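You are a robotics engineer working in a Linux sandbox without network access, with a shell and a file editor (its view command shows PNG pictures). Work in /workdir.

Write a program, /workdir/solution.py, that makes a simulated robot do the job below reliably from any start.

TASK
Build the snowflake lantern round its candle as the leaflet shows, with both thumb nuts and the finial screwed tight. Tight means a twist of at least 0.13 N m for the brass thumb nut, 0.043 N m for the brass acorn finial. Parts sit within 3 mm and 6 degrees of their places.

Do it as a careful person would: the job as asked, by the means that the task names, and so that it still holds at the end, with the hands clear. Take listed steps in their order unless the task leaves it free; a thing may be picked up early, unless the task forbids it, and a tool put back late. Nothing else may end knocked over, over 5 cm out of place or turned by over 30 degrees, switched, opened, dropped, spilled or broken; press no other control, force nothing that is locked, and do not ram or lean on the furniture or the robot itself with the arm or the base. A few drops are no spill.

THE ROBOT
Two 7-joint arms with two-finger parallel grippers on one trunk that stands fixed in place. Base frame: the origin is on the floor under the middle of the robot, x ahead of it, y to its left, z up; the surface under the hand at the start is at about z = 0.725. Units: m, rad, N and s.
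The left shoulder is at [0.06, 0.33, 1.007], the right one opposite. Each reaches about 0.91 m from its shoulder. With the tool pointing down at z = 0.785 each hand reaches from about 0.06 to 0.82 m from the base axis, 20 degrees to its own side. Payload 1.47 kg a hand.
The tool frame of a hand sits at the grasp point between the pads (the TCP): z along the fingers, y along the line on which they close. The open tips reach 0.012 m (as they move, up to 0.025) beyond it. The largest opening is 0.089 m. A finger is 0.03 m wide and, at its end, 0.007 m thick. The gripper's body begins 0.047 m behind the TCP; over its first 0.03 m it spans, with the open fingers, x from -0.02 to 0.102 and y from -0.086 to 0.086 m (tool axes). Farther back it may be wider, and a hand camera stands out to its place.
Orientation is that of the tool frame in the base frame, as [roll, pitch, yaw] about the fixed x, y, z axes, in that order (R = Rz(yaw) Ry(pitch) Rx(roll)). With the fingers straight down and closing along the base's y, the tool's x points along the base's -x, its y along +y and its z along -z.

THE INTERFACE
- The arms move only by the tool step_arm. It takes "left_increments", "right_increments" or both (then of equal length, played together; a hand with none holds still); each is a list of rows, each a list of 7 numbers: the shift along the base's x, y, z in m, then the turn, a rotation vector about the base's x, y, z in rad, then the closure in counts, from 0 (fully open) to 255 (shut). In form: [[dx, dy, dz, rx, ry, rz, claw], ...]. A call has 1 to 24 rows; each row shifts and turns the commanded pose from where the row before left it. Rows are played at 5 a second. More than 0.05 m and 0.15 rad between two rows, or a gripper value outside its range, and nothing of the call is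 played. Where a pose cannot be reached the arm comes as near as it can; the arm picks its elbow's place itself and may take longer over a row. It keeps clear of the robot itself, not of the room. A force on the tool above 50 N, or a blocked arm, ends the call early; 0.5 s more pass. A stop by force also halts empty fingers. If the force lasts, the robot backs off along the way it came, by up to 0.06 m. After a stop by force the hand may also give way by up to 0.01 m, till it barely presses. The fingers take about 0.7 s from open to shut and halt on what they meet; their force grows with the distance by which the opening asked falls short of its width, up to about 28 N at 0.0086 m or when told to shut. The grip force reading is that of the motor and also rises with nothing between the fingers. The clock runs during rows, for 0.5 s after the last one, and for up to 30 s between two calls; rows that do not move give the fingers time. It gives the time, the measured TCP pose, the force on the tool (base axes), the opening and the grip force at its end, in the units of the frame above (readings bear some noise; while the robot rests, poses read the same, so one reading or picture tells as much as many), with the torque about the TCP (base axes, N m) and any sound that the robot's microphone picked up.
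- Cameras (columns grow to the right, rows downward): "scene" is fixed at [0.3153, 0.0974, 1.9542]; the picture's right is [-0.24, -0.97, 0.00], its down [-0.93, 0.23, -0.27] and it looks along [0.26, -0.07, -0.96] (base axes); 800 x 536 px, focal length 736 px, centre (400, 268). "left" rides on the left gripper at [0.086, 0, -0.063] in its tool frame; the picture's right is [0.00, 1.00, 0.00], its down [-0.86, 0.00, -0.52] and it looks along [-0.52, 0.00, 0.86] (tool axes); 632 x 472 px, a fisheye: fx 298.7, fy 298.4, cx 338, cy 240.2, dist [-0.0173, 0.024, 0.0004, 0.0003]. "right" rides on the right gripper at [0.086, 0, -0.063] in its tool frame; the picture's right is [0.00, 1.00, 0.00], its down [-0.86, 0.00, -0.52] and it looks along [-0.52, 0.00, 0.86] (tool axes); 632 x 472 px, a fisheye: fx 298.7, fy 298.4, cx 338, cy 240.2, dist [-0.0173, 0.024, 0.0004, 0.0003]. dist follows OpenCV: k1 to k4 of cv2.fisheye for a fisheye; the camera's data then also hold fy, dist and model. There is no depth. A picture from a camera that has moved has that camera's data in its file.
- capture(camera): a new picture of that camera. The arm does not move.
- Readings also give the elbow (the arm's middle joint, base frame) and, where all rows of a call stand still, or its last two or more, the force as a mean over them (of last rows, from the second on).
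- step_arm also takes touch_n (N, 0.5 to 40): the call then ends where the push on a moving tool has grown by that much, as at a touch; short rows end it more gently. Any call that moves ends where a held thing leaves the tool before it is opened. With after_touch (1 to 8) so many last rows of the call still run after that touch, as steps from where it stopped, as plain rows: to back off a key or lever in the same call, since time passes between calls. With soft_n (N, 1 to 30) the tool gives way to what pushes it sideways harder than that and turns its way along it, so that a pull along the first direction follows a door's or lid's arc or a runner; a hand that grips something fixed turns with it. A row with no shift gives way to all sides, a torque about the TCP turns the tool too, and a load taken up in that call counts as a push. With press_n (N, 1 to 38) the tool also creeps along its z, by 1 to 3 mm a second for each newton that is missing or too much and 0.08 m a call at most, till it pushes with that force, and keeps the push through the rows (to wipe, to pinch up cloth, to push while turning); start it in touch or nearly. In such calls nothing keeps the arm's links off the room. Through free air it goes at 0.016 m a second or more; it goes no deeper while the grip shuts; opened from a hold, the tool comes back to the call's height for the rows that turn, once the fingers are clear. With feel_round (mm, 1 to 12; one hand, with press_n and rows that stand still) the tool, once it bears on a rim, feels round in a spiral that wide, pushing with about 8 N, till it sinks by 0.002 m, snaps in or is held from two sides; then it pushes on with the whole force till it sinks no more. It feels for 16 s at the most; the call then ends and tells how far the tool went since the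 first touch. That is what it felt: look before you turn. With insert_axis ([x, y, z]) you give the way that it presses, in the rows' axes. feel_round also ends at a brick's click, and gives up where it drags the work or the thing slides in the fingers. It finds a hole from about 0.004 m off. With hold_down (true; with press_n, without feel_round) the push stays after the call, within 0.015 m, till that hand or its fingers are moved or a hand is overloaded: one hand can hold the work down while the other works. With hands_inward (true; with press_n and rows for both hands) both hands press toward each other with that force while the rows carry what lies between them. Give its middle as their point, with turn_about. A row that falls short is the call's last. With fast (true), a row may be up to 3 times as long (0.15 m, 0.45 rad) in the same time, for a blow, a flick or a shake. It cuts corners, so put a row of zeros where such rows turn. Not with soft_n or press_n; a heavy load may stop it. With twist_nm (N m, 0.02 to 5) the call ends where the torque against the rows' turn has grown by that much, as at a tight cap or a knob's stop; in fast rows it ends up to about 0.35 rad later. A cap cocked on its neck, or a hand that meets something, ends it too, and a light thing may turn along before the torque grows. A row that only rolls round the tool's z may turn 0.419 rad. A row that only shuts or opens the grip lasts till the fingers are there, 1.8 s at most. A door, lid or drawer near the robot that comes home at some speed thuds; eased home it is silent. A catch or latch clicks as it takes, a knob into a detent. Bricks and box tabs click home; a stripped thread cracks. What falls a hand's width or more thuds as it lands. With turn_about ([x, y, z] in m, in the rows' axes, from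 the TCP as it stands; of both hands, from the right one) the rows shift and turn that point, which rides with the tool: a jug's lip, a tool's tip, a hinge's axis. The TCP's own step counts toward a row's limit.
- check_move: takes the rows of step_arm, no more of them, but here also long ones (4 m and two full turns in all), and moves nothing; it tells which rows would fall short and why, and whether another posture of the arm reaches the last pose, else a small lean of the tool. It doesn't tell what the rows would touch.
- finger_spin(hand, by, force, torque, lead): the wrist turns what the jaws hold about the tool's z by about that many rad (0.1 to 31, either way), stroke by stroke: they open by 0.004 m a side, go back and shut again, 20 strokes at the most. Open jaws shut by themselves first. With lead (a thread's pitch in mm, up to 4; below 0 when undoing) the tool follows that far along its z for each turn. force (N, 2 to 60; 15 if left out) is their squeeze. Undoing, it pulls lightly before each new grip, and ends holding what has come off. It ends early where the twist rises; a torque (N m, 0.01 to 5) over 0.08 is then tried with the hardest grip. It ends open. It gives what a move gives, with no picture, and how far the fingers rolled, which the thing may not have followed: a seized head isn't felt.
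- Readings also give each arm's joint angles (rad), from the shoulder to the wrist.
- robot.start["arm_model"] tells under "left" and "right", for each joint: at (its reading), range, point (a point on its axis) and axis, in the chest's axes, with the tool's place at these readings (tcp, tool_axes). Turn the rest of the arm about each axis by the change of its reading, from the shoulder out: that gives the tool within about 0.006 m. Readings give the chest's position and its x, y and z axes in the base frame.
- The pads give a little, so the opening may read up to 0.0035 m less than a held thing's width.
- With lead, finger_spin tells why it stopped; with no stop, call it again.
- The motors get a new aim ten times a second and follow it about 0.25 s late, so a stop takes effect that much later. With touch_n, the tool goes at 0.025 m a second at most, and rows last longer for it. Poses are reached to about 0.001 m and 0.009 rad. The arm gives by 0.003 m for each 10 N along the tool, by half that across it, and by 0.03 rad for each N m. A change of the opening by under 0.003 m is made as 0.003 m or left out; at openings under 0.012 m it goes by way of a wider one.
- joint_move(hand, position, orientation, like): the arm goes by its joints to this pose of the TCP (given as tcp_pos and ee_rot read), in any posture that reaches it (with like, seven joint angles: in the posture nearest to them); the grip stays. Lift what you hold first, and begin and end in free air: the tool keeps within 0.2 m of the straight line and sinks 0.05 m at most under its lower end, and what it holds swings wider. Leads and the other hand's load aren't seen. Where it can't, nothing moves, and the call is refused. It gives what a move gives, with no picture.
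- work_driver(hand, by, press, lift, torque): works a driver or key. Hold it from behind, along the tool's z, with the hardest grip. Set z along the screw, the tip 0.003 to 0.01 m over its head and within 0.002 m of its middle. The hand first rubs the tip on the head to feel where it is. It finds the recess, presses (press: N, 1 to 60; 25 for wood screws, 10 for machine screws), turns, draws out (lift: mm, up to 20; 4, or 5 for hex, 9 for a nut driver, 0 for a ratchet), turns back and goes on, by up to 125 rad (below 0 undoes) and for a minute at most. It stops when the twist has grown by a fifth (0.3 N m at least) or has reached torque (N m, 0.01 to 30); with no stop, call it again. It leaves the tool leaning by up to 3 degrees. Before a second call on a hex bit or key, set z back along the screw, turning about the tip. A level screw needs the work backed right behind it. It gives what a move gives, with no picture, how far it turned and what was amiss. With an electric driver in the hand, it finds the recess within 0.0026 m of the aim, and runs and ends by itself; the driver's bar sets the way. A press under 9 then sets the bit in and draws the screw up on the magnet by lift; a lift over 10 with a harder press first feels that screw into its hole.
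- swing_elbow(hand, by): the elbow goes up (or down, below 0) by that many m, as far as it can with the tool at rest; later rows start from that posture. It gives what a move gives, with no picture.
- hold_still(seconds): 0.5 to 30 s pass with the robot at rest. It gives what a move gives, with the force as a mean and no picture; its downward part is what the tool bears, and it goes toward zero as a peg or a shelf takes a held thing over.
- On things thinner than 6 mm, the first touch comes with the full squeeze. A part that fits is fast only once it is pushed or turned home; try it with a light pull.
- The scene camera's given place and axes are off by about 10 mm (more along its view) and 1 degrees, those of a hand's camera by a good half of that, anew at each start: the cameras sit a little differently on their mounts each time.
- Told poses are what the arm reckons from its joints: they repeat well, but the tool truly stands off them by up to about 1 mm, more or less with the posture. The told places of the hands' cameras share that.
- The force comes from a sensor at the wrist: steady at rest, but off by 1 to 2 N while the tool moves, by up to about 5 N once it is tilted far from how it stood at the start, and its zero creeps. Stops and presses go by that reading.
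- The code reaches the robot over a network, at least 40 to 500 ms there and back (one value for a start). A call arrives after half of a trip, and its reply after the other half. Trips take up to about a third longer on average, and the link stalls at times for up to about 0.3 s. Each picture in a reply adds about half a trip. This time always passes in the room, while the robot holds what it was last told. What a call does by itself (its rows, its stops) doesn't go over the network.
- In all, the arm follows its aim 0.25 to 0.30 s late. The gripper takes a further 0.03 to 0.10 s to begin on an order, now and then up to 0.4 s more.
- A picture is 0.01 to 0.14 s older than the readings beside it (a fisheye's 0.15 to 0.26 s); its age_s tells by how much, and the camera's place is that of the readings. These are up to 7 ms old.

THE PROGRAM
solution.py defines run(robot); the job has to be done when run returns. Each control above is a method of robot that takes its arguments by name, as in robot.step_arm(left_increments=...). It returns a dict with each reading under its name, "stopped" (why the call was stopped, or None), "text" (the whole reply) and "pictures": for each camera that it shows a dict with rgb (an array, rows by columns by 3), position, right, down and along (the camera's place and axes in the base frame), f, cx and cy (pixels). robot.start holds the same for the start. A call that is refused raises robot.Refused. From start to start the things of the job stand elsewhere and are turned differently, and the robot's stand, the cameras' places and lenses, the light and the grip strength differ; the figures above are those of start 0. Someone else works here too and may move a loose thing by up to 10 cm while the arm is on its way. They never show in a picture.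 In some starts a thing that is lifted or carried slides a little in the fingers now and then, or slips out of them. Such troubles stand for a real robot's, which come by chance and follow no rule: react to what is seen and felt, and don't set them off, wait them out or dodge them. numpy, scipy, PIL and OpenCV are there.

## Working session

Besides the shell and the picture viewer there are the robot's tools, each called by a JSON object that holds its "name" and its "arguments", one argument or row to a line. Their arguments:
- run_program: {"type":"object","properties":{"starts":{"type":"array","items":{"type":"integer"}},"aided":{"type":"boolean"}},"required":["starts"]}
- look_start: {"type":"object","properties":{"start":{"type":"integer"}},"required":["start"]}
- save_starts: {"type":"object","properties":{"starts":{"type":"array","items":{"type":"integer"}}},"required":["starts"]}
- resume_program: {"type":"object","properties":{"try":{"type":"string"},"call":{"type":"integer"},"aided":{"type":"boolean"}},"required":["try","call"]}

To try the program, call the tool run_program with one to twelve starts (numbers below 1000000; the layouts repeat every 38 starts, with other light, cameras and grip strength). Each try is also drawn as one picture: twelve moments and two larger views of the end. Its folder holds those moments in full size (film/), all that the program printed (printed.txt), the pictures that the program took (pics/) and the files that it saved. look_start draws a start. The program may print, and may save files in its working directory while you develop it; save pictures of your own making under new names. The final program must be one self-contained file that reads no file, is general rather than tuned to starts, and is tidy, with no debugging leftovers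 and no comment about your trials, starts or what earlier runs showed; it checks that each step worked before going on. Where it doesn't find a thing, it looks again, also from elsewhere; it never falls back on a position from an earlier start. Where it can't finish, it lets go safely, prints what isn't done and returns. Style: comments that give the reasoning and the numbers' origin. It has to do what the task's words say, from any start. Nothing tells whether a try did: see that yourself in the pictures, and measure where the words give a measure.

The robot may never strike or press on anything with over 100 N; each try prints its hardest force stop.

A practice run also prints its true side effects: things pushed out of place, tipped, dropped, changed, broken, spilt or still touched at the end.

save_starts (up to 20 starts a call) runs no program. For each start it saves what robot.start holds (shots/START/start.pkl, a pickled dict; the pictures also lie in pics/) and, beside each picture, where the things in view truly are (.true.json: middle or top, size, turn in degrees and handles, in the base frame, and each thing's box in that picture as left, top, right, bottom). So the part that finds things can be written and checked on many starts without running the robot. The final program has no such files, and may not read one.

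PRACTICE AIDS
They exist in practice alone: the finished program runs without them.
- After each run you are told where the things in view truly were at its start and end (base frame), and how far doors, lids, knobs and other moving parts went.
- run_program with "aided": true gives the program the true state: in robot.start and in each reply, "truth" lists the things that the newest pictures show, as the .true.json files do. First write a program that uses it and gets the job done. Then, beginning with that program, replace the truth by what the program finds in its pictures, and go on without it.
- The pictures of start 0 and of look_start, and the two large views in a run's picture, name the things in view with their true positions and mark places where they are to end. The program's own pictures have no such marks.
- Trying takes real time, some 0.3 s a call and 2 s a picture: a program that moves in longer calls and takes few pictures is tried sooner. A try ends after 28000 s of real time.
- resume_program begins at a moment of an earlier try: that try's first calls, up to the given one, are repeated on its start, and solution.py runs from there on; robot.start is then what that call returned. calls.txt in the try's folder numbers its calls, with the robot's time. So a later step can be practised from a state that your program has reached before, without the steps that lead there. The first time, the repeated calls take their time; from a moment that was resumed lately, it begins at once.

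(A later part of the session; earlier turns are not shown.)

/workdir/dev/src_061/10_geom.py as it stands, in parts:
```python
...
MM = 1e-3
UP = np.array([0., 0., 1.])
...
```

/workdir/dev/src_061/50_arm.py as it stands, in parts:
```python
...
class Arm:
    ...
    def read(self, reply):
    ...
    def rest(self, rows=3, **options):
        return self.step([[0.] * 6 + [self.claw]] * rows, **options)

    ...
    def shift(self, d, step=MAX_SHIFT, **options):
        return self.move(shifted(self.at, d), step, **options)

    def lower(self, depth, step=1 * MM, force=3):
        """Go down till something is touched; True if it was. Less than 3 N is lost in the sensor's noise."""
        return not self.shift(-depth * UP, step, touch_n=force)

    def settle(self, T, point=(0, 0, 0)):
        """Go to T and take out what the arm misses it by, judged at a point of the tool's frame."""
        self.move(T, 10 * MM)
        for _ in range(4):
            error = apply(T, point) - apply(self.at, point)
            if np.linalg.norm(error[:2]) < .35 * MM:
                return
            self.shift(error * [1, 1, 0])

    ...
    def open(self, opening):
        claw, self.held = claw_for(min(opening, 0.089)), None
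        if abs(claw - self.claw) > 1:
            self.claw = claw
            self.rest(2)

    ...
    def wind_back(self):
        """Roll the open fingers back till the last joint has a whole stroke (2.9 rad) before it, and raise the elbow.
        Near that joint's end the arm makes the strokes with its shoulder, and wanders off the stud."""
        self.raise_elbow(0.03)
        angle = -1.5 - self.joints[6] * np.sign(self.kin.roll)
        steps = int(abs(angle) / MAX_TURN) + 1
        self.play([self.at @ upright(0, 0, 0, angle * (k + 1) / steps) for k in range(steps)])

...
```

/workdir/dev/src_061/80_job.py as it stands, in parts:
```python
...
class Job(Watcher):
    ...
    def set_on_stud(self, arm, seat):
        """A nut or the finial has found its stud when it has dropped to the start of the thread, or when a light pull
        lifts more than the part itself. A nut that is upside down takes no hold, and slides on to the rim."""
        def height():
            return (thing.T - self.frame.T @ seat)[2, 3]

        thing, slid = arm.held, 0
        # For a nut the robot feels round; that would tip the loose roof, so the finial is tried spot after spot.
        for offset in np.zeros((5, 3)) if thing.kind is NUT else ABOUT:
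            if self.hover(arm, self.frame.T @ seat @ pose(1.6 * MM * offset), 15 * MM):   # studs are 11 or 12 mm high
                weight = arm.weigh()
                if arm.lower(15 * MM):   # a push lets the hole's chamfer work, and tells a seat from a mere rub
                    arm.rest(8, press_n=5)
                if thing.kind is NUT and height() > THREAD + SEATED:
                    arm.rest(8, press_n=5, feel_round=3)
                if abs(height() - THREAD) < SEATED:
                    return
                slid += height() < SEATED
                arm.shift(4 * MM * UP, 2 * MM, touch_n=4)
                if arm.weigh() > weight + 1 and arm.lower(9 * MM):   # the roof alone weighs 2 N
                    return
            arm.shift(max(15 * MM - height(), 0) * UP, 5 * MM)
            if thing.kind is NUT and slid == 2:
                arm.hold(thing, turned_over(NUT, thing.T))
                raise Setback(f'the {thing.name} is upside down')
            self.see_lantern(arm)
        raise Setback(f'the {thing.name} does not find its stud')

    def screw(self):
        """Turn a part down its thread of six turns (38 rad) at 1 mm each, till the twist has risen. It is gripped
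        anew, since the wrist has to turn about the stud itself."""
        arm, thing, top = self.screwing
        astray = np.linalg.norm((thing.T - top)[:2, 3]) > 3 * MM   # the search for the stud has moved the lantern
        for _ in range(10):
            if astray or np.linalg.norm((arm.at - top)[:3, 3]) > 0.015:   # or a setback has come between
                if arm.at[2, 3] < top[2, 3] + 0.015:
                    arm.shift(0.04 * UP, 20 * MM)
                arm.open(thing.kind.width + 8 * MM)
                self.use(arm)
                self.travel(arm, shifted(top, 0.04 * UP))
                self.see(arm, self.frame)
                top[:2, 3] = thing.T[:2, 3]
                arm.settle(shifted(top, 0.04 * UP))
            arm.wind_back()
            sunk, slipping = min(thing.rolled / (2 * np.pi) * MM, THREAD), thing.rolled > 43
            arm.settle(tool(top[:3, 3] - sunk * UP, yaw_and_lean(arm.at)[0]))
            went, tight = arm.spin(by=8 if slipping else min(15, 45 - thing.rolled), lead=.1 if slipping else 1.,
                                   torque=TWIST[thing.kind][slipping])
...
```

```bash
cd /workdir; cat src/65_grips.py; cat src/30_kin.py
```

```text
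# ---------------------------------------------------------------- choosing grips

ORDER = (CANDLE, PANE, RIM, NUT, ROOF, FINIAL)   # as on the leaflet
HOVER = 0.045   # the hand stands this far back from a grip while it looks
# With how much tilt a thing may be let go to stand, and to lie: well short of where it would fall the other way.
RIGHTS_ITSELF = {NUT: (.5, .3), ROOF: (.65, 0), CANDLE: (.1, 0), FINIAL: (.05, 0), RIM: (0, 0)}
# Choices of lean, roll, skew and aside (see grips).
PLAIN = ([0], [0], [0], [0])
LEANED = ([-.3, .3, -.55, .55, -.8, -.92], [0], [0], [0, -5 * MM, 5 * MM])
# A pane can't be stood anywhere else; where it is far off it is tipped by the 3 degrees that its slot allows.
FOR_PANES = ([0, -.2, .2, -.4, .4], [0, -.055, .055], [0], [0])


def by_effort(ways):
    return sorted((way for way in ways if way[0] < np.inf), key=lambda way: way[0])


def contrived(thing):
    """The choices for a thing that is far off or hemmed in. Only a round thing can be taken out of square; a small
    one that lies even by its ends, or with the very edge of the pads where it has rolled against something."""
    skews, asides = [0] if thing.kind.turns or thing.lies else [0, -.17, .17], [0, -8, 8]
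    if thing.lies and thing.kind is not CANDLE:
        skews, asides = np.arange(-4, 6) * np.pi / 10, [0, -8, 8, -12, 12]
    rolls = [0] if thing.kind is RIM else [0, -.17, .17]
    return [0, -.3, .3, -.55, .55, -.75, -.92], rolls, skews, np.array(asides) * MM


def skewed(thing, T):
    """Whether the fingers take a lying thing out of square; their friction may then keep it so."""
    return thing.lies and abs(T[:3, 1] @ thing.T[:3, 2]) > .2


def width_for(thing, T):
    return np.ptp(thing.kind.shape.points @ thing.T[:3, :3].T @ T[:3, 1]) if skewed(thing, T) else thing.kind.width


def opening_for(thing, T):
    """Room to spare on either side; more for the candle, and for a pane, which leans in its slot."""
    return round(width_for(thing, T) + (0.026 if thing.kind in (CANDLE, PANE) else 0.018), 3)


def way_out(thing, T):
    """The shift by which the hand comes to a grip and leaves it. A pane has to go along its own plane."""
    return 0.038 * unit(UP - T[2, 1] * T[:3, 1]) if thing.kind is PANE else -HOVER * T[:3, 2]


def pinches(thing, arm):
    """Where the fingers can close on a thing, and along which line."""
    kind, quarters, middle = thing.kind, np.arange(4) * np.pi / 2, thing.kind.held_at * UP
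    if thing.lies:
        return [(apply(thing.T, middle), sign * unit(np.cross(thing.T[:3, 2], UP))) for sign in (1, -1)]
    if not kind.turns:
        out, point = thing.middle - arm.kin.shoulder, spot_of(kind, thing.T) + middle
        return [(point, heading(np.arctan2(out[1], out[0]) + k * np.pi / 6)) for k in range(12)]
    if kind is FRAME:
        ways = [(POST_AT * 2 ** .5 * heading(a + np.pi / 4), b) for a in quarters for b in quarters]
    elif kind is RIM:
        ways = [(BAR_AT * heading(a), a + b) for a in quarters for b in (0, np.pi)]
    else:
        ways = [(0, a + np.pi / 2) for a in quarters[::4 // kind.turns]]
    return [(apply(thing.T, point + middle), thing.T[:3, :3] @ heading(a)) for point, a in ways]


def grips(thing, arm, lean, roll, skew, aside):
    """Tool poses that hold a thing, each with how far the finger tips go past the point that they hold. lean turns
    them about the line on which the fingers close, so the pads stay flat on it; above 0 it lowers the camera. roll and
    skew turn that line out of level and out of square, which the thing follows when the pads close. aside is how far
    from the pads' middle they take it, toward the camera."""
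    kind = thing.kind
    depth = min(kind.depth, 5 * MM) if thing.lies and kind is not CANDLE else kind.depth
    for held, line in pinches(thing, arm):
        yaw = np.arctan2(line[1], line[0]) - np.pi / 2 + skew
        pivot = apply(thing.T, 11 * MM * UP) if kind is PANE else held   # a pane tips about its slot
        T = (pose(pivot, rotation((roll + np.arcsin(line[2])) * heading(yaw)))
             @ tool(held - pivot, yaw, lean_toward(heading(yaw), lean)))
        reach, half = finger_reach(width_for(thing, T)), opening_for(thing, T) / 2 + 7.3 * MM
        T = T @ pose((-aside, 0, depth - reach))
        corners = [(x, y, reach) for x in (-0.016, 0.016) for y in (-half, half)]
        if kind is ROOF:   # the fingers stay over its slope, which begins at 38 mm
            T = shifted(T, max(0, 39.5 * MM - apply(inv(thing.T) @ T, corners)[:, 2].min()) * thing.T[:3, 2])
        T = shifted(T, max(0, TABLE + 1.5 * MM - apply(T, corners)[:, 2].min()) * UP)
        # The line on which a lying thing touches the pads has to be well on them; an upright one's reaches higher.
        x, _, z = apply(inv(T), held)
        if kind is PANE or abs(x) < 13 * MM and reach - z > (2.5 * MM if thing.lies else -1.5 * MM):
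            yield T, reach - z


def gripped(thing, T):
    """A thing's pose in the frame of the tool that has closed on it at T: the pads centre it and turn it square."""
    kind, grasp = thing.kind, inv(T) @ thing.T
    if skewed(thing, T):
        return grasp
    point = kind.held_at * UP
    if kind in (RIM, FRAME):   # held by the bar or post next to the finger tips
        tips = apply(inv(grasp), 0.02 * UP)
        point = point + np.round(tips / POST_AT).clip(-1, 1) * [1, 1, 0] * (BAR_AT if kind is RIM else POST_AT)
    across = grasp[1, :3]   # the closing line in the thing's own frame
    square = np.round(across) if kind.turns else unit(across * [1, 1, 0])
    held = apply(grasp, point) * [1, 0, 1]
    R = grasp[:3, :3] @ turn_onto(square, across)
    return pose(held - R @ point, R)


def resting(kind, T):
    """How a thing comes to rest that is let go at T, just over the table."""
    spot = spot_of(kind, T)
    if kind.turns:
        return upright(*spot, yaw_of(T))
    if tilt_of(T) > 1:
        return upright(*spot, np.arctan2(T[1, 2], T[0, 2])) @ lying(kind)
    return upright(*spot) if T[2, 2] > 0 else turned_over(kind, upright(*spot))


def setting(thing, grasp, tip):
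    """(awkwardness, tool pose) to set a held thing down over the origin, or None. With tip it is turned a quarter
    toward upright. The table keeps the hand from leaning far, so it may have to be let go with some tilt left."""
    kind, ways, rests = thing.kind, [], [np.eye(3)]
    if thing.inverted and tip:
        rests = [rotation(sign * np.pi / 2 * grasp[1, :3]) for sign in (1, -1)]
    elif (thing.inverted or thing.lies) and not tip:
        rests = [turn_onto(thing.T[:3, 2], resting(kind, thing.T)[:3, 2]) @ thing.T[:3, :3]]
    hand = hand_skin(round(kind.width + 0.014, 3))
    for rest in rests:
        exact = pose(R=rest) @ inv(grasp)
        for tilt in np.arange(0, RIGHTS_ITSELF[kind][int(tilt_of(rest) > 1)] + .01, .05):
            T = exact @ nudge([0, 0, 0, 0, np.sign(exact[2, 0]) * -tilt, 0])
            foot, heights = apply(T @ grasp, kind.shape.points)[:, 2].min(), apply(T, hand)[:, 2]
            floor = min(foot, heights[hand[:, 2] > 0].min() - 1.5 * MM)
            if T[2, 2] < -.4 and heights[hand[:, 2] <= 0].min() - floor > 11 * MM and foot - floor < 7 * MM:
                middle = apply(T @ grasp, kind.height / 2 * UP)
                ways.append((tilt + (foot - floor) / (10 * MM), shifted(T, -middle * [1, 1, 0] - floor * UP)))
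    return next(((effort + tilt_of(T) ** 2, T) for effort, T in by_effort(ways)), None)


def tool_poses(kind, seat, grasp):
    """The tool's poses that bring a thing, held by grasp, to a seat: one for each way round that it fits."""
    if kind.turns:
        ways, first = 2 if kind is RIM else kind.turns, 0
    else:   # the hand with the candle only passes between the posts when it is square to them
        ways, first = 4 if kind is CANDLE else 8, yaw_of(seat) - yaw_and_lean(seat @ inv(grasp))[0]
    return [seat @ upright(0, 0, 0, first + 2 * np.pi * k / ways) @ inv(grasp) for k in range(ways)]


class Planner(Room):
    """Which arm takes a thing, and how. Parts go into the lantern with the fingers straight down; what can't be
    taken so, because it lies or is far off, is first put down at a better spot."""

    frame = None
    reserve = 0.   # of the arm's length, kept back while the job is only thought through

    def built(self, kind=None):
        return [thing for thing in self.things if thing.base is self.frame and kind in (None, thing.kind)]

    def next_part(self):
        """Of like parts the farthest that can go straight in goes first, since it has the least choice of seats."""
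        for kind in ORDER:
            loose = sorted((thing for thing in self.things if thing.kind is kind and thing.base is not self.frame),
                           key=lambda thing: -thing.middle[0])
            if loose:
                found = [thing for thing in loose if thing in self.others()]
                return next((thing for thing in found if self.direct(thing)), (found or loose)[0])
        return None

    def seats(self, kind):
        """The empty places for a kind of part, in the frame's own frame."""
        rim_top = POST_TOP + RIM.height
        places = {CANDLE: [pose(SEAT_FLOOR * UP)], RIM: [pose(POST_TOP * UP)],
                  PANE: [upright(0, 0, 0, k * np.pi / 2) @ pose((0, POST_AT, BASE_TOP)) for k in range(4)],
                  NUT: [pose((k * POST_AT, k * POST_AT, rim_top)) for k in (1, -1)],
                  ROOF: [pose((rim_top - ROOF_PLUG) * UP)],
                  FINIAL: [pose(apply(roof.local, ROOF.height * UP)) for roof in self.built(ROOF)]}
        return [seat for seat in places[kind]
                if all(np.linalg.norm((thing.local - seat)[:2, 3]) > 0.02 for thing in self.built(kind))]

    def headroom(self, kind, seat):
        """From a seat up to where the part's foot is 12 mm over the studs."""
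        return 12 * MM + (ROOF_STUD - ROOF.height if kind is FINIAL else STUD_TOP + 2 * MM - seat[2, 3])

    def seatings(self, arm, thing, grasp, known=None, reach=0.):
        """(effort, tool pose, seat) for the ways in which an arm can put a thing in, the best first. reach is how much
        farther than in a plan the arm may stretch."""
        known, ways, kind = {} if known is None else known, [], thing.kind
        but = [thing, *self.built(), *[self.frame] * (kind is NUT)]   # the fingers come near these by design
        for seat in self.seats(kind):
            for T in tool_poses(kind, self.frame.T @ seat, grasp):
                key = (arm.side, *np.round(T[:3].ravel(), 3))
                if key not in known:
                    rise = self.headroom(kind, seat) * UP
                    known[key] = self.effort(arm, T, rise, kind.width, but, self.reserve - reach)
                ways.append((known[key], T, seat))
        return by_effort(ways)

    def picks(self, thing, choices, more=lambda T: 0):
        """(effort, arm, tool pose) for the ways of taking a thing, the best first. more gives a grip's further
        effort. Grips like one that has failed rank lower, and after two failures they are left out."""
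        ways = []
        for arm, (lean, roll, skew, aside) in product(self.arms, product(*choices)):
            for T, depth in grips(thing, arm, lean, roll, skew, aside):
                failures = sum(np.linalg.norm(rotvec(inv(T) @ failed)) < .5 for failed in thing.failed_grips)
                effort = np.inf if failures > 1 else more(T)
                if effort < np.inf:
                    effort += self.effort(arm, T, way_out(thing, T), opening_for(thing, T), [thing])
                ways.append((effort + failures + 100 * (thing.kind.depth - depth)
                             + abs(lean) + 4 * abs(roll) + abs(skew) + 30 * abs(aside), arm, T))
        return by_effort(ways)

    def direct(self, thing):
        """The best (arm, tool pose) to take a thing and put it straight in, or None."""
        if thing.lies or thing.inverted or thing.askew:
            return None
        known = {}
        for choices in [PLAIN, FOR_PANES] if thing.kind is PANE else [PLAIN]:
            ways = [(effort + more, arm, T) for effort, arm, T in self.picks(thing, choices)
                    for more, _, _ in self.seatings(arm, thing, gripped(thing, T), known)[:1]]
            if ways:
                return by_effort(ways)[0][1:]
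        return None

    def free_spots(self, thing, avoid=()):
        """Places on the near part of the table with room round them; first those near the thing, in the reach of
        both arms and well back from the table's edge (x = 0.3). avoid holds further points to keep off."""
        spots = np.array([(x, y, TABLE) for x in np.arange(0.3 + thing.kind.radius, 0.66, 0.02)
                          for y in np.arange(-0.5, 0.51, 0.02)])
        room = self.gap(spots, [thing], 0.3)
        if len(avoid):
            room = np.minimum(room, np.linalg.norm(spots[:, None, :2] - avoid[:, :2], axis=2).min(1))
        room -= thing.kind.height / 2 if thing.lies else thing.kind.radius
        cost = (np.linalg.norm(spots[:, :2] - [0.42, 0], axis=1) + .6 * np.linalg.norm(spots - thing.middle, axis=1)
                - 3 * np.minimum(room, 0.12) - 3 * np.minimum(spots[:, 0] - 0.3, 0.15))
        chosen = []
        for k in np.argsort(cost):
            if room[k] > 0.04 and all(np.linalg.norm(spots[k] - spot) > 0.07 for spot in chosen):
                chosen.append(spots[k])
        return chosen[:25]

    def puttings(self, arm, thing, T, spot):
        """The tool's pose T over the origin, brought to a spot and turned every way; the best first."""
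        poses = [upright(*spot, yaw) @ T for yaw in np.arange(12) * np.pi / 6]
        return [T for _, T in by_effort(
            (self.effort(arm, T, -HOVER * T[:3, 2], thing.kind.width + 0.014, [thing]), T) for T in poses)]

    def relay(self, thing, choices, then=None, tip=False, avoid=()):
        """(arm, grip, pose of the tool at which to let go) that bring a thing to where then() finds a roomy grip.
        To tip a thing, the hand takes it leaned one way and sets it down leaned the other way."""
        def setting_for(T):
            return setting(thing, gripped(thing, T), tip) or (np.inf, None)

        def roomy(arm, T, *_):
            return self.effort(arm, T, 2 * way_out(thing, T), opening_for(thing, T), [thing], room=0.012) < np.inf

        ways = self.picks(thing, choices, lambda T: setting_for(T)[0])
        ways = by_effort(way for arm in self.arms for way in [way for way in ways if way[1] is arm][:2])
        was, ways = thing.T, [(arm, T, gripped(thing, T), setting_for(T)[1]) for _, arm, T in ways]
        try:
            for spot in self.free_spots(thing, avoid) if ways else []:
                for arm, T, grasp, low in ways:
                    for put in self.puttings(arm, thing, low, spot)[:4]:
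                        thing.put(resting(thing.kind, put @ grasp))
                        if not then or (way := then()) and roomy(*way):
                            return arm, T, put
        finally:
            thing.put(was)
        return None

    def plan(self, thing):
        """(arm, grip, where to put the thing down or None if it goes straight to its seat), or None."""
        def direct():
            return self.direct(thing)

        def tipped():   # an inverted nut is first laid on its side
            return self.relay(thing, LEANED, tipped if thing.inverted else direct, tip=True)

        way = direct()
        if way or thing.kind is PANE:
            return way and (*way, None)
        then = tipped if thing.lies or thing.inverted else direct
        way = then is tipped and tipped()
        if not way and thing.kind is NUT and thing.lies and thing.fell:   # either end may be its top
            thing.put(turned_over(NUT, thing.T))
            way = tipped()
        for choices in (PLAIN, LEANED, contrived(thing)):
            way = way or self.relay(thing, choices, then)
        return way

    def put_aside(self, thing, swept):
        return self.relay(thing, PLAIN, avoid=swept) or self.relay(thing, LEANED, avoid=swept)

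    def rehearse(self, shift=np.zeros(3), blockers=(), swept=()):
        """Think the whole job through, with the blockers put aside and the frame shifted. True if it can be done."""
        saved, self.reserve = [(thing, thing.T, thing.base) for thing in self.things], 6 * MM
        try:
            for thing in blockers:
                way = self.put_aside(thing, swept)
                if not way:
                    return False
                thing.put(resting(thing.kind, way[2] @ gripped(thing, way[1])))
            self.frame.put(shifted(self.frame.T, shift))
            while thing := self.next_part():
                if thing.kind is PANE:
                    ways = filter(None, [self.direct(thing)])
                elif (not thing.lost and self.frame.distance(thing.middle[None]) < 0.15
                      and not (self.picks(thing, PLAIN) or self.picks(thing, LEANED))):
                    return False   # the lantern hems it in
                else:   # it can be put down and taken anew, so any plain grip will do
                    thing.put(upright(*thing.T[:2, 3], TABLE))
                    ways = [(arm, T) for arm in self.arms for T, _ in grips(thing, arm, 0, 0, 0, 0)]
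                seats = (seat for arm, T in ways for *_, seat in self.seatings(arm, thing, gripped(thing, T)))
                seat = next(seats, None)
                if seat is None:
                    return False
                thing.put(self.frame.T @ seat, self.frame)
            return True
        finally:
            self.reserve = 0.
            for thing, T, base in sorted(saved, key=lambda entry: entry[2] is not None):
                thing.put(T, base)

    def plan_drag(self):
        """A short drag of the frame to where the job can be done, as (arm, grip, shift, small parts in its way,
        points of the ground that it sweeps). Within 0.58 m of a shoulder an arm serves all four sides."""
        frame, ways = self.frame, []
        panes = np.mean([thing.middle for thing in self.things if thing.kind is PANE], axis=0)
        shoulder = min((arm.kin.shoulder for arm in self.arms), key=lambda p: np.linalg.norm(p - panes))
        foot = apply(frame.T, FRAME.skin[FRAME.skin[:, 2] < 0.01])
        for shift in [length * heading(k * np.pi / 12) for length in np.arange(0.03, 0.34, 0.02) for k in range(24)]:
            goal, length = frame.T[:3, 3] + shift, np.linalg.norm(shift)
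            if goal[0] > 0.38 and np.linalg.norm((goal - shoulder)[:2]) < 0.58:
                swept = np.concatenate([foot + t * shift for t in np.linspace(0, 1, 2 + int(length / 0.03))])
                blockers = [thing for thing in self.others(frame, *self.built())
                            if thing.distance(swept).min() < min(0.03, thing.distance(foot).min() - 2 * MM)]
                if not any(thing.kind in (HOLDER, PANE, LEAFLET) for thing in blockers):
                    room = self.gap(foot + shift, [frame, *self.built(), *blockers]).min()
                    ways.append((length + 0.1 * len(blockers) - room, shift, blockers, swept))
        picks = self.picks(frame, PLAIN)
        for _, shift, blockers, swept in by_effort(ways)[:40]:
            for _, arm, T in picks:
                if max(self.effort(arm, shifted(T, t * shift), HOVER * UP, opening_for(frame, T), [frame, *blockers])
                       for t in (1, .5)) < np.inf:
                    if self.rehearse(shift, blockers, swept):
                        return arm, T, shift, blockers, swept
                    break
        return None
# ---------------------------------------------------------------- kinematics

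DOWN = np.diag([-1., 1., -1.])   # fingers down, closing along y, the camera on the near (-x) side
MAX_SHIFT, MAX_TURN = 0.04, 0.14   # per row, a little under the interface's limits
LIMB = 0.063      # half the thickness of the forearm and the wrist, with 8 mm to spare
STRETCH = 0.640   # from shoulder to wrist, 9 mm short of the straight arm


def tool(p, yaw=0., lean=(0, 0, 0)):
    """Fingers down, the camera looking along yaw; the whole is then leaned by a level rotation vector."""
    return pose(p, rotation(lean) @ rotation(yaw * UP) @ DOWN)


def lean_toward(direction, angle):
    """The lean that swings the finger tips toward a level direction."""
    return np.cross(unit(direction * [1, 1, 0]), UP) * angle


def yaw_and_lean(T):
    lean = lean_toward(T[:3, 2], np.arccos(np.clip(-T[2, 2], -1, 1)))
    return yaw_of(rotation(-lean) @ T[:3, :3] @ DOWN), lean


def between(A, B, laps=0, shift=MAX_SHIFT, turn=MAX_TURN):
    """Poses from A (left out) to B; laps adds whole turns of yaw, to go the long way round."""
    (yaw0, lean0), (yaw1, lean1) = yaw_and_lean(A), yaw_and_lean(B)
    spin, way = wrap(yaw1 - yaw0) + 2 * np.pi * laps, B[:3, 3] - A[:3, 3]
    n = int(max(1, np.ceil(np.linalg.norm(way) / shift),
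                np.ceil((abs(spin) + np.linalg.norm(lean1 - lean0)) / turn)))
    return [tool(A[:3, 3] + t * way, yaw0 + t * spin, lean0 + t * (lean1 - lean0)) for t in np.arange(1, n + 1) / n]


class Kinematics:
    def __init__(self, model, chest):
        self.at, self.range = np.array(model['at']), np.array(model['range'])
        self.points, self.axes = np.array(model['point']) + chest, unit(np.array(model['axis']))
        u, _, vt = np.linalg.svd(np.array(model['tool_axes']).T)
        self.tcp = pose(np.array(model['tcp']) + chest, u @ vt)
        self.shoulder, self.roll = self.points[0], self.axes[6] @ self.tcp[:3, 2]   # the last joint's sense about z
        self.skew = np.cross(np.eye(3)[None], self.axes[:, None])

    def forward(self, q):
        """The tool's pose and the joints' points and axes."""
        d = (q - self.at)[:, None, None]
        turns = np.eye(3) + np.sin(d) * self.skew + (1 - np.cos(d)) * self.skew @ self.skew
        R, p, points, axes = np.eye(3), np.zeros(3), np.empty((7, 3)), np.empty((7, 3))
        for i in range(7):
            points[i], axes[i] = R @ self.points[i] + p, R @ self.axes[i]
            R = R @ turns[i]
            p = points[i] - R @ self.points[i]
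        return pose(p, R) @ self.tcp, points, axes

    def solve(self, T, q, steps=8, raise_elbow=False):
        """The joints nearest to q that reach T, limits aside; None if there are none."""
        q = np.array(q, float)
        for _ in range(steps):
            now, points, axes = self.forward(q)
            error = np.r_[T[:3, 3] - now[:3, 3], .3 * rotvec(T[:3, :3] @ now[:3, :3].T)]
            if np.linalg.norm(error) < .3 * MM:
                return q
            J = np.c_[np.cross(axes, now[:3, 3] - points), .3 * axes].T
            if raise_elbow:   # with the third joint at zero the elbow stands straight up
                J[:, 2] = 0
            step = J.T @ np.linalg.solve(J @ J.T + 1e-5 * np.eye(6), error)
            q += step / max(1, abs(step).max() / .4)
        return None

    def slack(self, q):
        """How far the joints are from their ends, in rad. Past 2.75 the elbow folds the hand into the arm."""
        return min((q - self.range[:, 0]).min(), (self.range[:, 1] - q).min(), 2.75 - q[3])

    def stretch(self, q):
        points = self.forward(q)[1]
        return np.linalg.norm(points[5] - points[1])

    def posture(self, T):
        """The elbow-up joints that reach T, or None."""
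        side, out = np.sign(self.axes[0, 2]), T[:3, 3] - 0.247 * T[:3, 2] - self.shoulder
        if np.linalg.norm(out) > 0.74:   # upper arm, forearm and wrist offset add up to 0.725 m
            return None
        azimuth = np.arctan2(out[1], out[0])
        seed = [side * azimuth, .5, 0, 1.6, 0, 1.1, -side * (np.pi + yaw_and_lean(T)[0] - azimuth)]
        q = self.solve(T, seed, 20, raise_elbow=True)
        return None if q is None else np.r_[q[:6], wrap(q[6])]

    def follow(self, q, poses):
        """The joints along a path, or None; like the robot, it takes the least joint motion."""
        trail, least = [], min(.03, self.slack(q) - .05)   # a path may begin with a joint at its end
        for T in poses:
            q = self.solve(T, q)
            if q is None or self.slack(q) < least:
                return None
            trail.append(q)
        return trail

    def limbs(self, q):
        """The middles of balls of LIMB radius that cover the forearm, the yoke that holds the wrist from the outer
        side, and the wrist (measured in the scene camera's pictures)."""
        T, points, axes = self.forward(q)
        back = axes[4] * np.sign(axes[4] @ (points[3] - points[5]))
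        outward = unit(np.cross(T[:3, 3] - points[5], T[:3, 2])) * np.sign(self.shoulder[1])
        forearm = np.array([(300, 0), (240, 0), (180, 0), (125, 35), (65, 60), (0, 60), (0, 0)]) * MM
        return np.r_[points[5] + forearm @ [back, outward], [apply(T, -0.245 * UP)]]
```

```bash
cd /workdir; cat dev/resume.py; cat dev/s_screw.py; cat dev/res.txt; cat dev/hem.py | head -60; grep -n "" runs/061_start223/log.txt | sed -n '/c63[0-9]/p' | head -40
```

```text
# ======== DEV RESUME: dev/res.txt holds: run, look index, names to mark built, names to mark fallen
def restore(robot):
    cfg=eval(open('/workdir/dev/res.txt').read()); S=[]
    f=open(f"/workdir/runs/{cfg['run']}/shots.pkl",'rb')
    while True:
        try: S.append(pickle.load(f))
        except EOFError: break
    S=[s for s in S if int(s['tag'])<=cfg['call']]
    spy=Spy(robot); spy.start={**pickle.load(open('/workdir/shots/0/start.pkl','rb')),**robot.start}
    J=Job(spy); named=lambda n:next(t for t in J.things if t.name==n)
    for t,(n,T,b,lost,held) in zip(J.things,S[-1]['things']): t.put(T); t.lost=lost
    for t,(n,T,b,lost,held) in zip(J.things,S[-1]['things']):
        if b: t.put(T,named(b))
    for n in cfg.get('built',[]):
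        t=next(t for t,s in zip(J.things,S[-1]['things']) if t.name==n and (s[4] or n!='pane')); t.put(min((J.frame.T@s for s in J.seats(t.kind)),key=lambda P:np.linalg.norm((P-t.T)[:2,3])),J.frame); t.lost=False
    for n in cfg.get('fell',[]): named(n).lost=named(n).fell=True
    if J.built(RIM): J.frame.kind=CAGE
    for a in J.arms:
        s=[s for s in S if s['h']==a.side][-1]; a.mount=s['mount']; a.balance=s['balance']
    J.prepared=True; J.named=named; NOW[1]=cfg['call']
    return J,cfg
class Stop(Exception): pass
def run(robot):
    try:
        J,cfg=restore(robot)
        if cfg.get('until'):
            bi=J.build_in
            def build_in(t):
                if t.name.split()[-1]==cfg['until']: raise Stop
                bi(t)
            J.build_in=build_in
        if cfg.get('script'): exec(open('/workdir/dev/'+cfg['script']).read(),{**globals(),'J':J,'cfg':cfg})
        else: J.run()
        log('END')
    except Stop: log('END')
    except Exception: log(traceback.format_exc()); builtins.print('CRASH',traceback.format_exc()[-300:])
arm=J.arms[1]; arm.claw=claw_for(arm.opening); t=J.named('other nut')
J.named('nut').put(J.frame.T@J.seats(NUT)[0],J.frame) if J.named('nut').base is None else 0
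J.screwing=arm,t,tool([0.357,-0.0695,0.9177],yaw_and_lean(arm.at)[0])
J.screw()
J.run()
dict(run='059_start211',call=688,fell=['other nut'],until='roof')
import sys; A=sys.argv[1:]; sys.argv=sys.argv[:1]
src=open('/workdir/dev/mock.py').read().split("if __name__=='__main__':")[0]; exec(src)
def load(run):
    f=open(f'/workdir/runs/{run}/shots.pkl','rb')
    while True:
        try: s=pickle.load(f)
        except EOFError: break
    b=Bot(0); J=Job(b); named=lambda n:next(t for t in J.things if t.name==n)
    for t,(n,T,base,lost,held) in zip(J.things,s['things']): t.put(T); t.lost=False
    for t,(n,T,base,lost,held) in zip(J.things,s['things']):
        if base: t.put(T,named(base))
    J.frame.kind=CAGE; return J,named
if __name__=='__main__':
  for run in A:
    J,named=load(run); t=named('other nut'); t.fell=True
    print(run,t.middle,t.T[:3,2],[(o.name,np.round(apply(inv(o.T),t.middle),4),np.round(o.T[:3,:3].T@t.T[:3,2],2)) for o in (J.frame,J.holder)])
    for name,ch in (('contrived',contrived(t)),('wide',([0,-.3,.3,-.55,.55,-.75,.75,-.92],[0,-.17,.17,-.35,.35],np.arange(-4,6)*np.pi/10,[0,-8*MM,8*MM,-11*MM,11*MM]))):
        t0=time.time(); P=J.picks(t,ch); print(name,len(P),'%.0fs'%(time.time()-t0),[(round(e,2),a.side,np.round(np.degrees([yaw_of(T),tilt_of(T)])),np.round(apply(inv(T),t.middle)*1e3)) for e,a,T in P[:3]])
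407:1292.5 c630     STOP in row 10 (left hand): the force on the tool changed by as muc [0.4594, -0.0289, 0.9185] [0.1, 0.3, 0.5] [-0.08, -0.02, 0.02] {}
408:1292.5 c630    = lower True (0.0150)<0.4594 -0.0289 0.9185 y-129.0 t0.2>[0.1 0.3 0.5] foot 0.8903 
409:1294.9 c631    PUSHED {'press_n': 5} foot 0.8903
410:1296.7 c632   screw
411:1302.1 c633    = wind_back None [0.71, 0.27, 0.03, 1.85, -0.02, 1.02, 1.43] 
412:1377.4 c639    SPIN {'hand': 'left', 'by': 15, 'lead': 1.0, 'torque': 0.2} {'stopped': None, 'time_s': 1377.4, 'fingers rolled': 14.992, 'strokes': 10} [0.4579, -0.024, 0.9156] [-0.09, -0.02, 0.0] [-0.384, 0.967, 1.538, 1.791, -0.979, 1.424, -3.067]
```

```bash
cd /workdir; cat dev/trace.py; cat dev/inject.py; cat dev/sum.py
```

```text
# ======== DEV TRACE
import pickle, traceback, time, builtins
LOG=open('log.txt','w',buffering=1); NOW=[0.,0]; DEPTH=[0]; TRUTH=[None]; NLOOK=[0]
def log(*a): builtins.print(f'{NOW[0]:6.1f} c{NOW[1]:<4d}'+' '*DEPTH[0],*a,file=LOG)
def print(*a): log('PRINT',*a)
def fmt(x):
    if isinstance(x,Thing): return x.name
    if isinstance(x,Arm): return x.side
    if isinstance(x,np.ndarray):
        if x.shape==(4,4): return '<%.4f %.4f %.4f y%.1f t%.1f>'%(*x[:3,3],np.degrees(yaw_of(x)),np.degrees(tilt_of(x)))
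        return str(np.round(x,4)) if x.size<8 else 'arr'
    if isinstance(x,(float,np.floating)): return '%.4f'%x
    if isinstance(x,(tuple,list)): return '('+','.join(map(fmt,x))+')' if len(x)<7 else f'[{len(x)}]'
    if isinstance(x,(View,Kind)): return '_'
    return str(x)[:60]
def traced(cls,name,after=None,before=True):
    f=getattr(cls,name)
    def g(self,*a,**k):
        if before: log(name,*map(fmt,a),*[f'{x}={fmt(v)}' for x,v in k.items()])
        DEPTH[0]+=1; t=time.process_time()
        try: r=f(self,*a,**k)
        finally: DEPTH[0]-=1
        t=time.process_time()-t
        if after: log('=',name,fmt(r),after(self,*a,**k),'cpu %.0f'%t if t>3 else '')
        return r
    setattr(cls,name,g)
def true_of(thing):
    if not TRUTH[0]: return ''
    key={'other nut':'nut','frame':'lantern','holder':'holder'}.get(thing.name,thing.name)
    best=None
    for t in TRUTH[0]:
        p=t.get('centre')
        if p is None: continue
        d=np.linalg.norm((np.array(p)-thing.middle)[:2])
        if thing.name.split()[-1] in t['name'] and (best is None or d<best[0]): best=(d,t,p)
    if best is None: return 'notruth'
    d,t,p=best
    return ' ttilt %s '%t.get('tilt')+'err '+str(np.round((thing.middle-p)*1e3,1).tolist())+' yaw %.1f'%(np.degrees(wrap(yaw_of(thing.T)-np.radians(t.get('yaw',0)),np.pi/2)))
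def _look(self):
    r=self.robot.capture(camera=self.side); pic=r['pictures'][self.side]; TRUTH[0]=r.get('truth')
    s=dict(tag=str(NOW[1]),h=self.side,pic={k:(cv2.imencode('.png',v)[1] if k=='rgb' else v) for k,v in pic.items()},at=self.at.copy(),op=self.opening,joints=self.joints.copy(),truth=r.get('truth'),mount=self.mount.copy(),balance=self.balance.copy(),
           things=[(t.name,t.T.copy(),t.base and t.base.name,t.lost,t is self.held) for t in JOB[0].things])
    with open('shots.pkl','ab') as f: pickle.dump(s,f)
    log('look',NLOOK[0],self.side,fmt(self.at)); NLOOK[0]+=1
    return View(pic,self)
Arm.look=_look
JOB=[None]
class Spy:
    def __init__(s,r): s.r=r; s.start=r.start; s.Refused=r.Refused
    def __getattr__(s,n):
        f=getattr(s.r,n)
        def g(**k):
            NOW[1]+=1
            r=f(**k)
            if 'time_s' in r: NOW[0]=r['time_s']
            if n=='finger_spin': log('SPIN',k,{x:v for x,v in r.items() if not x.startswith(('left','right','chest','text','pic','truth'))},r[k['hand']+'_tcp_pos'],r[k['hand']+'_wrist_torque'],r[k['hand']+'_joint angles'])
            elif n=='check_move':
                if any('fall short' in x for x in r): log('CHECK',r['text'][:300].replace('\n',' | '))
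            elif n=='step_arm' and (r['stopped'] or 'feel_round' in k or 'sound' in str(r.keys())):
                h='left' if 'left_increments' in k else 'right'
                log('STOP',str(r['stopped'])[8:70],r[h+'_tcp_pos'],r[h+'_ft_force'],r[h+'_wrist_torque'],{x:v for x,v in r.items() if not x.startswith(('left','right','chest','text','pic','truth','stopped','time'))})
            elif n=='joint_move': log('JUMP',k['like'],'->',r[k['hand']+'_joint angles'],r['stopped'],r[k['hand']+'_tcp_pos'],k['position'])
            elif n not in('step_arm','capture'): log(n,k)
            return r
        return g
traced(Arm,'wind_back',lambda a:str(a.joints.round(2).tolist()),False)
for n in 'survey inspect learn_cameras drag_frame build_in put_down let_go true_up set_in set_on_stud screw park draw_back put_back wind_up'.split():
    if hasattr(Job,n): traced(Job,n)
traced(Job,'take',lambda s,arm,t,g:'op %.4f'%arm.opening)
traced(Job,'feel_top',lambda *a:'')
traced(Job,'bring',lambda s,arm:'')
traced(Job,'hover',lambda s,arm,*a:fmt(arm.at),False)
traced(Job,'see',lambda s,arm,t,*a:t.name+' '+fmt(t.T)+true_of(t),False)
traced(Job,'enter',lambda s,t,*a:t.name+' '+fmt(t.T)+true_of(t),False)
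traced(Job,'see_in_hand',lambda s,arm,v:'grasp '+str(np.round(arm.grasp[:3,3]*1e3,1).tolist())+' tilt %.1f '%np.degrees(tilt_of(arm.held.T))+true_of(arm.held),False)
traced(Arm,'lower',lambda a,*x,**k:fmt(x)+fmt(a.at)+str(a.force)+(' foot %.4f'%a.held.T[2,3] if a.held else ''),False)
traced(Arm,'weigh',lambda a:'',False)
_run=run
_init=Job.__init__
def init(self,robot): JOB[0]=self; _init(self,robot)
Job.__init__=init
def run(robot):
    try: _run(Spy(robot)); log('END')
    except Exception: log(traceback.format_exc()); builtins.print('CRASH',traceback.format_exc()[-300:])
_rest=Arm.rest
def rest(self,rows=3,**o):
    r=_rest(self,rows,**o)
    if 'press_n' in o and self.held: log('PUSHED',o,'foot %.4f'%self.held.T[2,3])
    return r
Arm.rest=rest

# ======== DEV: staged drops, to practise the recoveries
_rng=np.random.default_rng(int(abs(time.time()*1e3))%2**31); _count=Counter(); _fresh=[False]
CHANCE={NUT:.55,FINIAL:.3,ROOF:.2,RIM:.2,CANDLE:.15}
_take=Job.take
def take(self,arm,thing,grip):
    r=_take(self,arm,thing,grip); _fresh[0]=bool(r); return r
Job.take=take
_play=Arm.play
def play(self,poses,**o):
    t=self.held
    if t and _fresh[0] and len(poses)>3 and not o:
        _fresh[0]=False
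        if _count[t.name]<2 and _rng.random()<CHANCE.get(t.kind,0):
            _count[t.name]+=1
            k=int(_rng.integers(2,min(8,len(poses))))
            rows=self.rows(poses[:k+2])
            for r in rows[k-1:]: r[6]=claw_for(self.opening+.012)
            self.read(self.robot.step_arm(**{self.side+'_increments':rows})); log('STAGED',t.name,fmt(self.at))
            self.close()
    return _play(self,poses,**o)
Arm.play=play
import sys,glob,re
for d in sorted(glob.glob(f'/workdir/runs/{sys.argv[1]}_start*'),key=lambda d:int(d.split('start')[1])):
    L=open(d+'/log.txt').read().split('\n'); out=[]; cur=''; hov=0
    for l in L:
        c=l[7:12].strip(); m=re.search(r'build_in (.*)',l)
        if m: cur=m[1]; hov=0
        if '= hover' in l:
            hov+=1
            if hov==2: out.append(f'{c} retry-{cur}')
        if 'PRINT' in l and 'All parts' not in l: out.append(c+' '+l.split('PRINT')[1].replace('Setback: ','').replace('the ','').strip()[:60])
        if '= feel_top' in l: out.append(c+' top '+l.split()[4])
        if 'JUMP' in l: out.append('J')
        if 'CHECK' in l: out.append('K')
        if 'take False' in l: out.append(c+' replan-'+cur)
        if 'Traceback' in l: out.append('CRASH '+' '.join(L[-5:])[-200:])
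        if re.search(r'take \w+ frame',l): out.append('drag')
    print(d.split('/')[-1],'OK' if any('All parts' in l for l in L) else 'FAIL',L[-2][:6],'; '.join(out)[:700])
```

```bash
cd /workdir; sed -n 400,425p runs/061_start223/log.txt | cut -c1-260; echo; grep -n -A14 "set_on_stud" runs/061_start216/log.txt | cut -c1-200 | grep -E "PUSHED|lower|SPIN|PRINT" | head -30; grep -h SPIN runs/05[1279]*/log.txt runs/061*/log.txt | sed -E 's/.*\] \[([^]]*)\]$/\1/' | awk -F, '{q2=$2; q3=$3; if (q3>0.6||q3<-0.6) print}' | head -30
```

```text
1280.2 c622    look 86 left <0.4585 -0.0302 0.9366 y-128.6 t0.2>
1280.2 c622    = see_in_hand None grasp [0.2, -0.0, 28.2] tilt 0.1  ttilt 1 err [-0.7, -0.4, 1.5] yaw 16.4 
1280.2 c622    = see 0.0018 frame <0.5206 -0.0795 0.7250 y95.9 t0.0> ttilt 0 err [-1.4, -0.5, -6.0] yaw -0.1 
1280.2 c622   = bring <0.0560 0.0560 0.1580 y0.0 t0.0>  
1280.2 c622   set_on_stud left <0.0560 0.0560 0.1580 y0.0 t0.0>
1288.3 c628    = hover True <0.4595 -0.0298 0.9269 y-129.0 t0.2> 
1289.8 c629    = weigh 0.3900  
1292.5 c630     STOP in row 10 (left hand): the force on the tool changed by as muc [0.4594, -0.0289, 0.9185] [0.1, 0.3, 0.5] [-0.08, -0.02, 0.02] {}
1292.5 c630    = lower True (0.0150)<0.4594 -0.0289 0.9185 y-129.0 t0.2>[0.1 0.3 0.5] foot 0.8903 
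1294.9 c631    PUSHED {'press_n': 5} foot 0.8903
1296.7 c632   screw
1302.1 c633    = wind_back None [0.71, 0.27, 0.03, 1.85, -0.02, 1.02, 1.43] 
1377.4 c639    SPIN {'hand': 'left', 'by': 15, 'lead': 1.0, 'torque': 0.2} {'stopped': None, 'time_s': 1377.4, 'fingers rolled': 14.992, 'strokes': 10} [0.4579, -0.024, 0.9156] [-0.09, -0.02, 0.0] [-0.384, 0.967, 1.538, 1.791, -0.979, 1.424, -3.067]
1380.2 c641    park right
1381.3 c642    swing_elbow {'hand': 'left', 'by': 0.22405154899055946}
1382.6 c643    swing_elbow {'hand': 'left', 'by': 0.22405154899055946}
1382.6 c643  PRINT Setback: no free way for the left arm
1382.6 c643  draw_back
1382.6 c643  screw
1382.6 c643   park right
1383.8 c644   swing_elbow {'hand': 'left', 'by': 0.22405154899055946}
1385.0 c645   swing_elbow {'hand': 'left', 'by': 0.22405154899055946}
1385.0 c645  PRINT Setback: no free way for the left arm
1385.0 c645  draw_back
1385.0 c645  screw
1385.0 c645   park right

289- 884.8 c427    = lower True (0.0150)<0.4958 -0.0281 0.9174 y149.5 t0.1>[-0.3 -0.2  0.2] foot 0.8888 
290- 887.3 c428    PUSHED {'press_n': 5} foot 0.8888
294- 948.6 c437    SPIN {'hand': 'right', 'by': 15, 'lead': 1.0, 'torque': 0.2} {'stopped': None, 'time_s': 948.6, 'fingers rolled': 14.992, 'strokes': 6} [0.4958, -0.0278, 0.9152] [0.03, 0.0, 0.0] [0
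296-1007.4 c442    SPIN {'hand': 'right', 'by': 15, 'lead': 1.0, 'torque': 0.2} {'stopped': None, 'time_s': 1007.4, 'fingers rolled': 14.992, 'strokes': 6} [0.4966, -0.0281, 0.9139] [0.07, 0.02, 0.01]
298-1050.3 c446    SPIN {'hand': 'right', 'by': 15, 'lead': 1.0, 'torque': 0.2} {'stopped': 'the twist at the wrist rose to the torque asked for', 'time_s': 1050.3, 'fingers rolled': 7.819, 'strokes':
357-1238.8 c545    = lower False (0.0150)<0.3596 0.0536 0.9120 y-75.8 t0.1>[ 0.4 -0.2  0. ] foot 0.8840 
365-1250.8 c553    = lower True (0.0150)<0.3607 0.0525 0.9228 y-75.8 t0.1>[ 0.4 -0.1  0.4] foot 0.8948 
366-1253.4 c554    PUSHED {'press_n': 5} foot 0.8865
-0.138, 0.476, 0.846, 1.737, -0.394, 1.105, -3.074
0.08, 0.248, 0.696, 1.792, -0.169, 1.154, -3.067
0.096, 0.253, 0.681, 1.791, -0.169, 1.157, -3.068
0.094, 0.415, 0.693, 1.763, -0.305, 1.065, -2.698
0.499, 0.892, 0.668, 1.014, -0.517, 1.393, -2.728
0.236, 0.257, 0.66, 1.939, -0.183, 1.021, -2.625
-0.241, 0.468, 1.234, 1.953, -0.518, 1.08, -3.061
0.206, 0.248, 0.686, 1.957, -0.18, 1.007, -0.353
-0.185, 0.312, 0.644, 1.878, -0.232, 1.011, -3.067
-0.037, 0.569, 0.681, 1.382, -0.361, 1.318, -2.909
-0.016, 0.569, 0.649, 1.377, -0.339, 1.312, -2.89
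0.262, 0.37, 0.63, 1.803, -0.239, 1.042, -2.611
0.122, 0.424, 0.81, 1.791, -0.351, 1.075, -2.998
-0.599, -0.588, 1.206, 2.363, 0.616, 1.107, 3.058
-0.489, -0.45, 1.141, 2.381, 0.492, 1.014, 3.056
-0.908, -1.258, 1.232, 2.293, 1.121, 1.606, 3.061
0.005, -0.197, 0.71, 2.372, 0.159, 0.934, 0.248
0.009, -0.234, 0.686, 2.395, 0.187, 0.937, 0.206
0.01, -0.236, 0.689, 2.4, 0.182, 0.929, 0.215
0.009, -0.23, 0.688, 2.395, 0.185, 0.934, 0.209
0.009, -0.23, 0.688, 2.395, 0.185, 0.934, 0.209
0.45, 0.796, 0.691, 1.192, -0.506, 1.323, -2.723
0.098, 0.49, 0.618, 1.473, -0.295, 1.267, -2.677
0.079, 0.504, 0.649, 1.466, -0.318, 1.279, -2.704
-0.108, 0.438, 0.963, 1.834, -0.396, 1.086, -3.004
0.157, 0.326, 0.642, 1.861, -0.244, 1.026, -1.983
0.117, 0.74, 0.672, 1.288, -0.443, 1.272, -2.868
0.185, 0.449, 0.7, 1.56, -0.298, 1.246, -2.71
-0.229, -0.34, 0.682, 2.295, 0.241, 1.124, 0.813
-0.161, -0.325, 0.632, 2.309, 0.208, 1.098, 0.883
```

```bash
cd /workdir; python - <<'E'
p='src/80_job.py'; s=open(p).read()
s=s.replace("""                    arm.shift(0.04 * UP, 20 * MM)
                arm.open(thing.kind.width + 8 * MM)
""","""                    arm.shift(0.04 * UP, 20 * MM)
                    arm.wind_back()
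                arm.open(thing.kind.width + 8 * MM)
""")
s=s.replace("""                if arm.lower(15 * MM):   # a push lets the hole's chamfer work, and tells a seat from a mere rub
                    arm.rest(8, press_n=5)
""","""                if arm.lower(15 * MM):   # a push lets the hole's chamfer work, and tells a seat from a mere rub
                    arm.push()
""")
s=s.replace("""                    arm.rest(8, press_n=5, feel_round=3)
""","""                    arm.rest(8, press_n=5, feel_round=3)
                    arm.push()
""")
open(p,'w').write(s)
p='src/50_arm.py'; s=open(p).read()
s=s.replace("""    def settle(self""","""    def push(self):
        \"\"\"Press down lightly till the hand sinks no more.\"\"\"
        for _ in range(4):
            before = self.at[2, 3]
            self.rest(8, press_n=5)
            if before - self.at[2, 3] < 1 * MM:
                return

    def settle(self""")
open(p,'w').write(s)
E
sed -n 357,380p runs/061_start216/log.txt | cut -c1-220; grep -n -B3 -A8 "PUSHED" runs/061_start219/log.txt | cut -c1-200 | tail -50; grep -h -A1 "feel_round" runs/05[12]*/log.txt | cut -c1-260 | head -20
```

```text
1238.8 c545    = lower False (0.0150)<0.3596 0.0536 0.9120 y-75.8 t0.1>[ 0.4 -0.2  0. ] foot 0.8840 
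1242.1 c547    = weigh 0.1100  
1243.8 c549    look 78 right <0.3598 0.0535 0.9266 y-75.8 t0.1>
1243.8 c549    = see_in_hand None grasp [0.4, 0.0, 28.0] tilt 0.2  ttilt 180 err [-0.1, 0.1, 0.7] yaw 6.7 
1243.8 c549    = see 0.0006 frame <0.4287 0.0116 0.7250 y104.1 t0.0> ttilt 0 err [0.7, -0.4, -6.0] yaw 0.1 
1247.3 c551    = hover True <0.3609 0.0526 0.9261 y-75.8 t0.1> 
1248.9 c552    = weigh 0.0300  
1250.8 c553     STOP in row 5 (right hand): the force on the tool changed by as muc [0.3607, 0.0525, 0.9228] [0.4, -0.1, 0.4] [0.04, 0.06, 0.02] {}
1250.8 c553    = lower True (0.0150)<0.3607 0.0525 0.9228 y-75.8 t0.1>[ 0.4 -0.1  0.4] foot 0.8948 
1253.4 c554    PUSHED {'press_n': 5} foot 0.8865
1255.1 c555   screw
1262.9 c557    = wind_back None [0.18, 0.15, 0.75, 2.06, -0.12, 0.97, -1.47] 
1319.5 c563    SPIN {'hand': 'right', 'by': 15, 'lead': 1.0, 'torque': 0.2} {'stopped': None, 'time_s': 1319.5, 'fingers rolled': 14.992, 'strokes': 6} [0.3608, 0.0526, 0.9172] [0.07, 0.06, 0.01] [0.478, 0.124, 0.442, 2.
1324.4 c564    = wind_back None [0.33, 0.13, 0.6, 2.06, -0.09, 0.98, -1.48] 
1376.4 c566    SPIN {'hand': 'right', 'by': 15, 'lead': 1.0, 'torque': 0.2} {'stopped': None, 'time_s': 1376.4, 'fingers rolled': 14.992, 'strokes': 6} [0.3602, 0.0523, 0.9163] [0.06, 0.01, 0.01] [0.508, 0.113, 0.407, 2.
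1381.1 c567    = wind_back None [0.37, 0.12, 0.55, 2.07, -0.07, 0.96, -1.48] 
1438.2 c573    SPIN {'hand': 'right', 'by': 15, 'lead': 1.0, 'torque': 0.2} {'stopped': None, 'time_s': 1438.2, 'fingers rolled': 14.992, 'strokes': 6} [0.3601, 0.0533, 0.9133] [0.07, 0.05, 0.02] [0.518, 0.12, 0.396, 2.0
1443.1 c574    = wind_back None [0.37, 0.13, 0.55, 2.07, -0.07, 0.96, -1.48] 
1478.5 c580    SPIN {'hand': 'right', 'by': 8, 'lead': 0.1, 'torque': 0.16} {'stopped': None, 'time_s': 1478.5, 'fingers rolled': 7.994, 'strokes': 4} [0.3597, 0.0527, 0.9114] [0.05, 0.06, 0.02] [0.487, 0.124, 0.431, 2.0
1482.5 c581    = wind_back None [0.38, 0.13, 0.55, 2.08, -0.08, 0.95, -1.49] 
1514.8 c585    SPIN {'hand': 'right', 'by': 8, 'lead': 0.1, 'torque': 0.16} {'stopped': None, 'time_s': 1514.8, 'fingers rolled': 7.994, 'strokes': 4} [0.3604, 0.0525, 0.9116] [0.09, 0.04, 0.02] [0.485, 0.127, 0.433, 2.0
1518.5 c586    = wind_back None [0.38, 0.14, 0.55, 2.06, -0.09, 0.97, -1.48] 
1553.8 c592    SPIN {'hand': 'right', 'by': 8, 'lead': 0.1, 'torque': 0.16} {'stopped': None, 'time_s': 1553.8, 'fingers rolled': 7.994, 'strokes': 4} [0.36, 0.0532, 0.9111] [0.09, 0.04, 0.03] [0.482, 0.133, 0.436, 2.061
1557.5 c593    = wind_back None [0.37, 0.14, 0.56, 2.06, -0.08, 0.97, -1.48] 
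467-1292.5 c691    = weigh 0.2100  
468-1294.9 c692     STOP in row 8 (right hand): the force on the tool changed by as muc [0.477, -0.1736, 0.9231] [-0.4, -0.6, 0.1] [0.06, 0.01, 0.0] {}
469-1294.9 c692    = lower True (0.0150)<0.4770 -0.1736 0.9231 y48.5 t0.3>[-0.4 -0.6  0.1] foot 0.8942 
470:1297.3 c693    PUSHED {'press_n': 5} foot 0.8905
471-1298.7 c694   screw
472-1301.3 c695    = wind_back None [0.34, -0.02, 0.02, 2.2, 0.0, 0.96, -1.5] 
473-1357.9 c701    SPIN {'hand': 'right', 'by': 15, 'lead': 1.0, 'torque': 0.2} {'stopped': None, 'time_s': 1357.9, 'fingers rolled': 14.992, 'strokes': 6} [0.4754, -0.1735, 0.9183] [0.05, 0.02, 0.0] 
474-1362.5 c702    = wind_back None [0.24, -0.03, 0.12, 2.22, 0.02, 0.94, -1.5] 
475-1418.0 c707    SPIN {'hand': 'right', 'by': 15, 'lead': 1.0, 'torque': 0.2} {'stopped': None, 'time_s': 1418.0, 'fingers rolled': 14.992, 'strokes': 6} [0.4753, -0.1734, 0.9146] [0.07, -0.03, 0.0]
476-1422.7 c708    = wind_back None [0.22, -0.03, 0.15, 2.23, 0.0, 0.93, -1.5] 
477-1474.5 c710    SPIN {'hand': 'right', 'by': 15, 'lead': 1.0, 'torque': 0.2} {'stopped': None, 'time_s': 1474.5, 'fingers rolled': 14.992, 'strokes': 6} [0.4761, -0.1744, 0.9129] [0.0, 0.0, 0.0] [0
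478-1479.1 c711    = wind_back None [0.2, -0.02, 0.16, 2.22, 0.0, 0.94, -1.5] 
```

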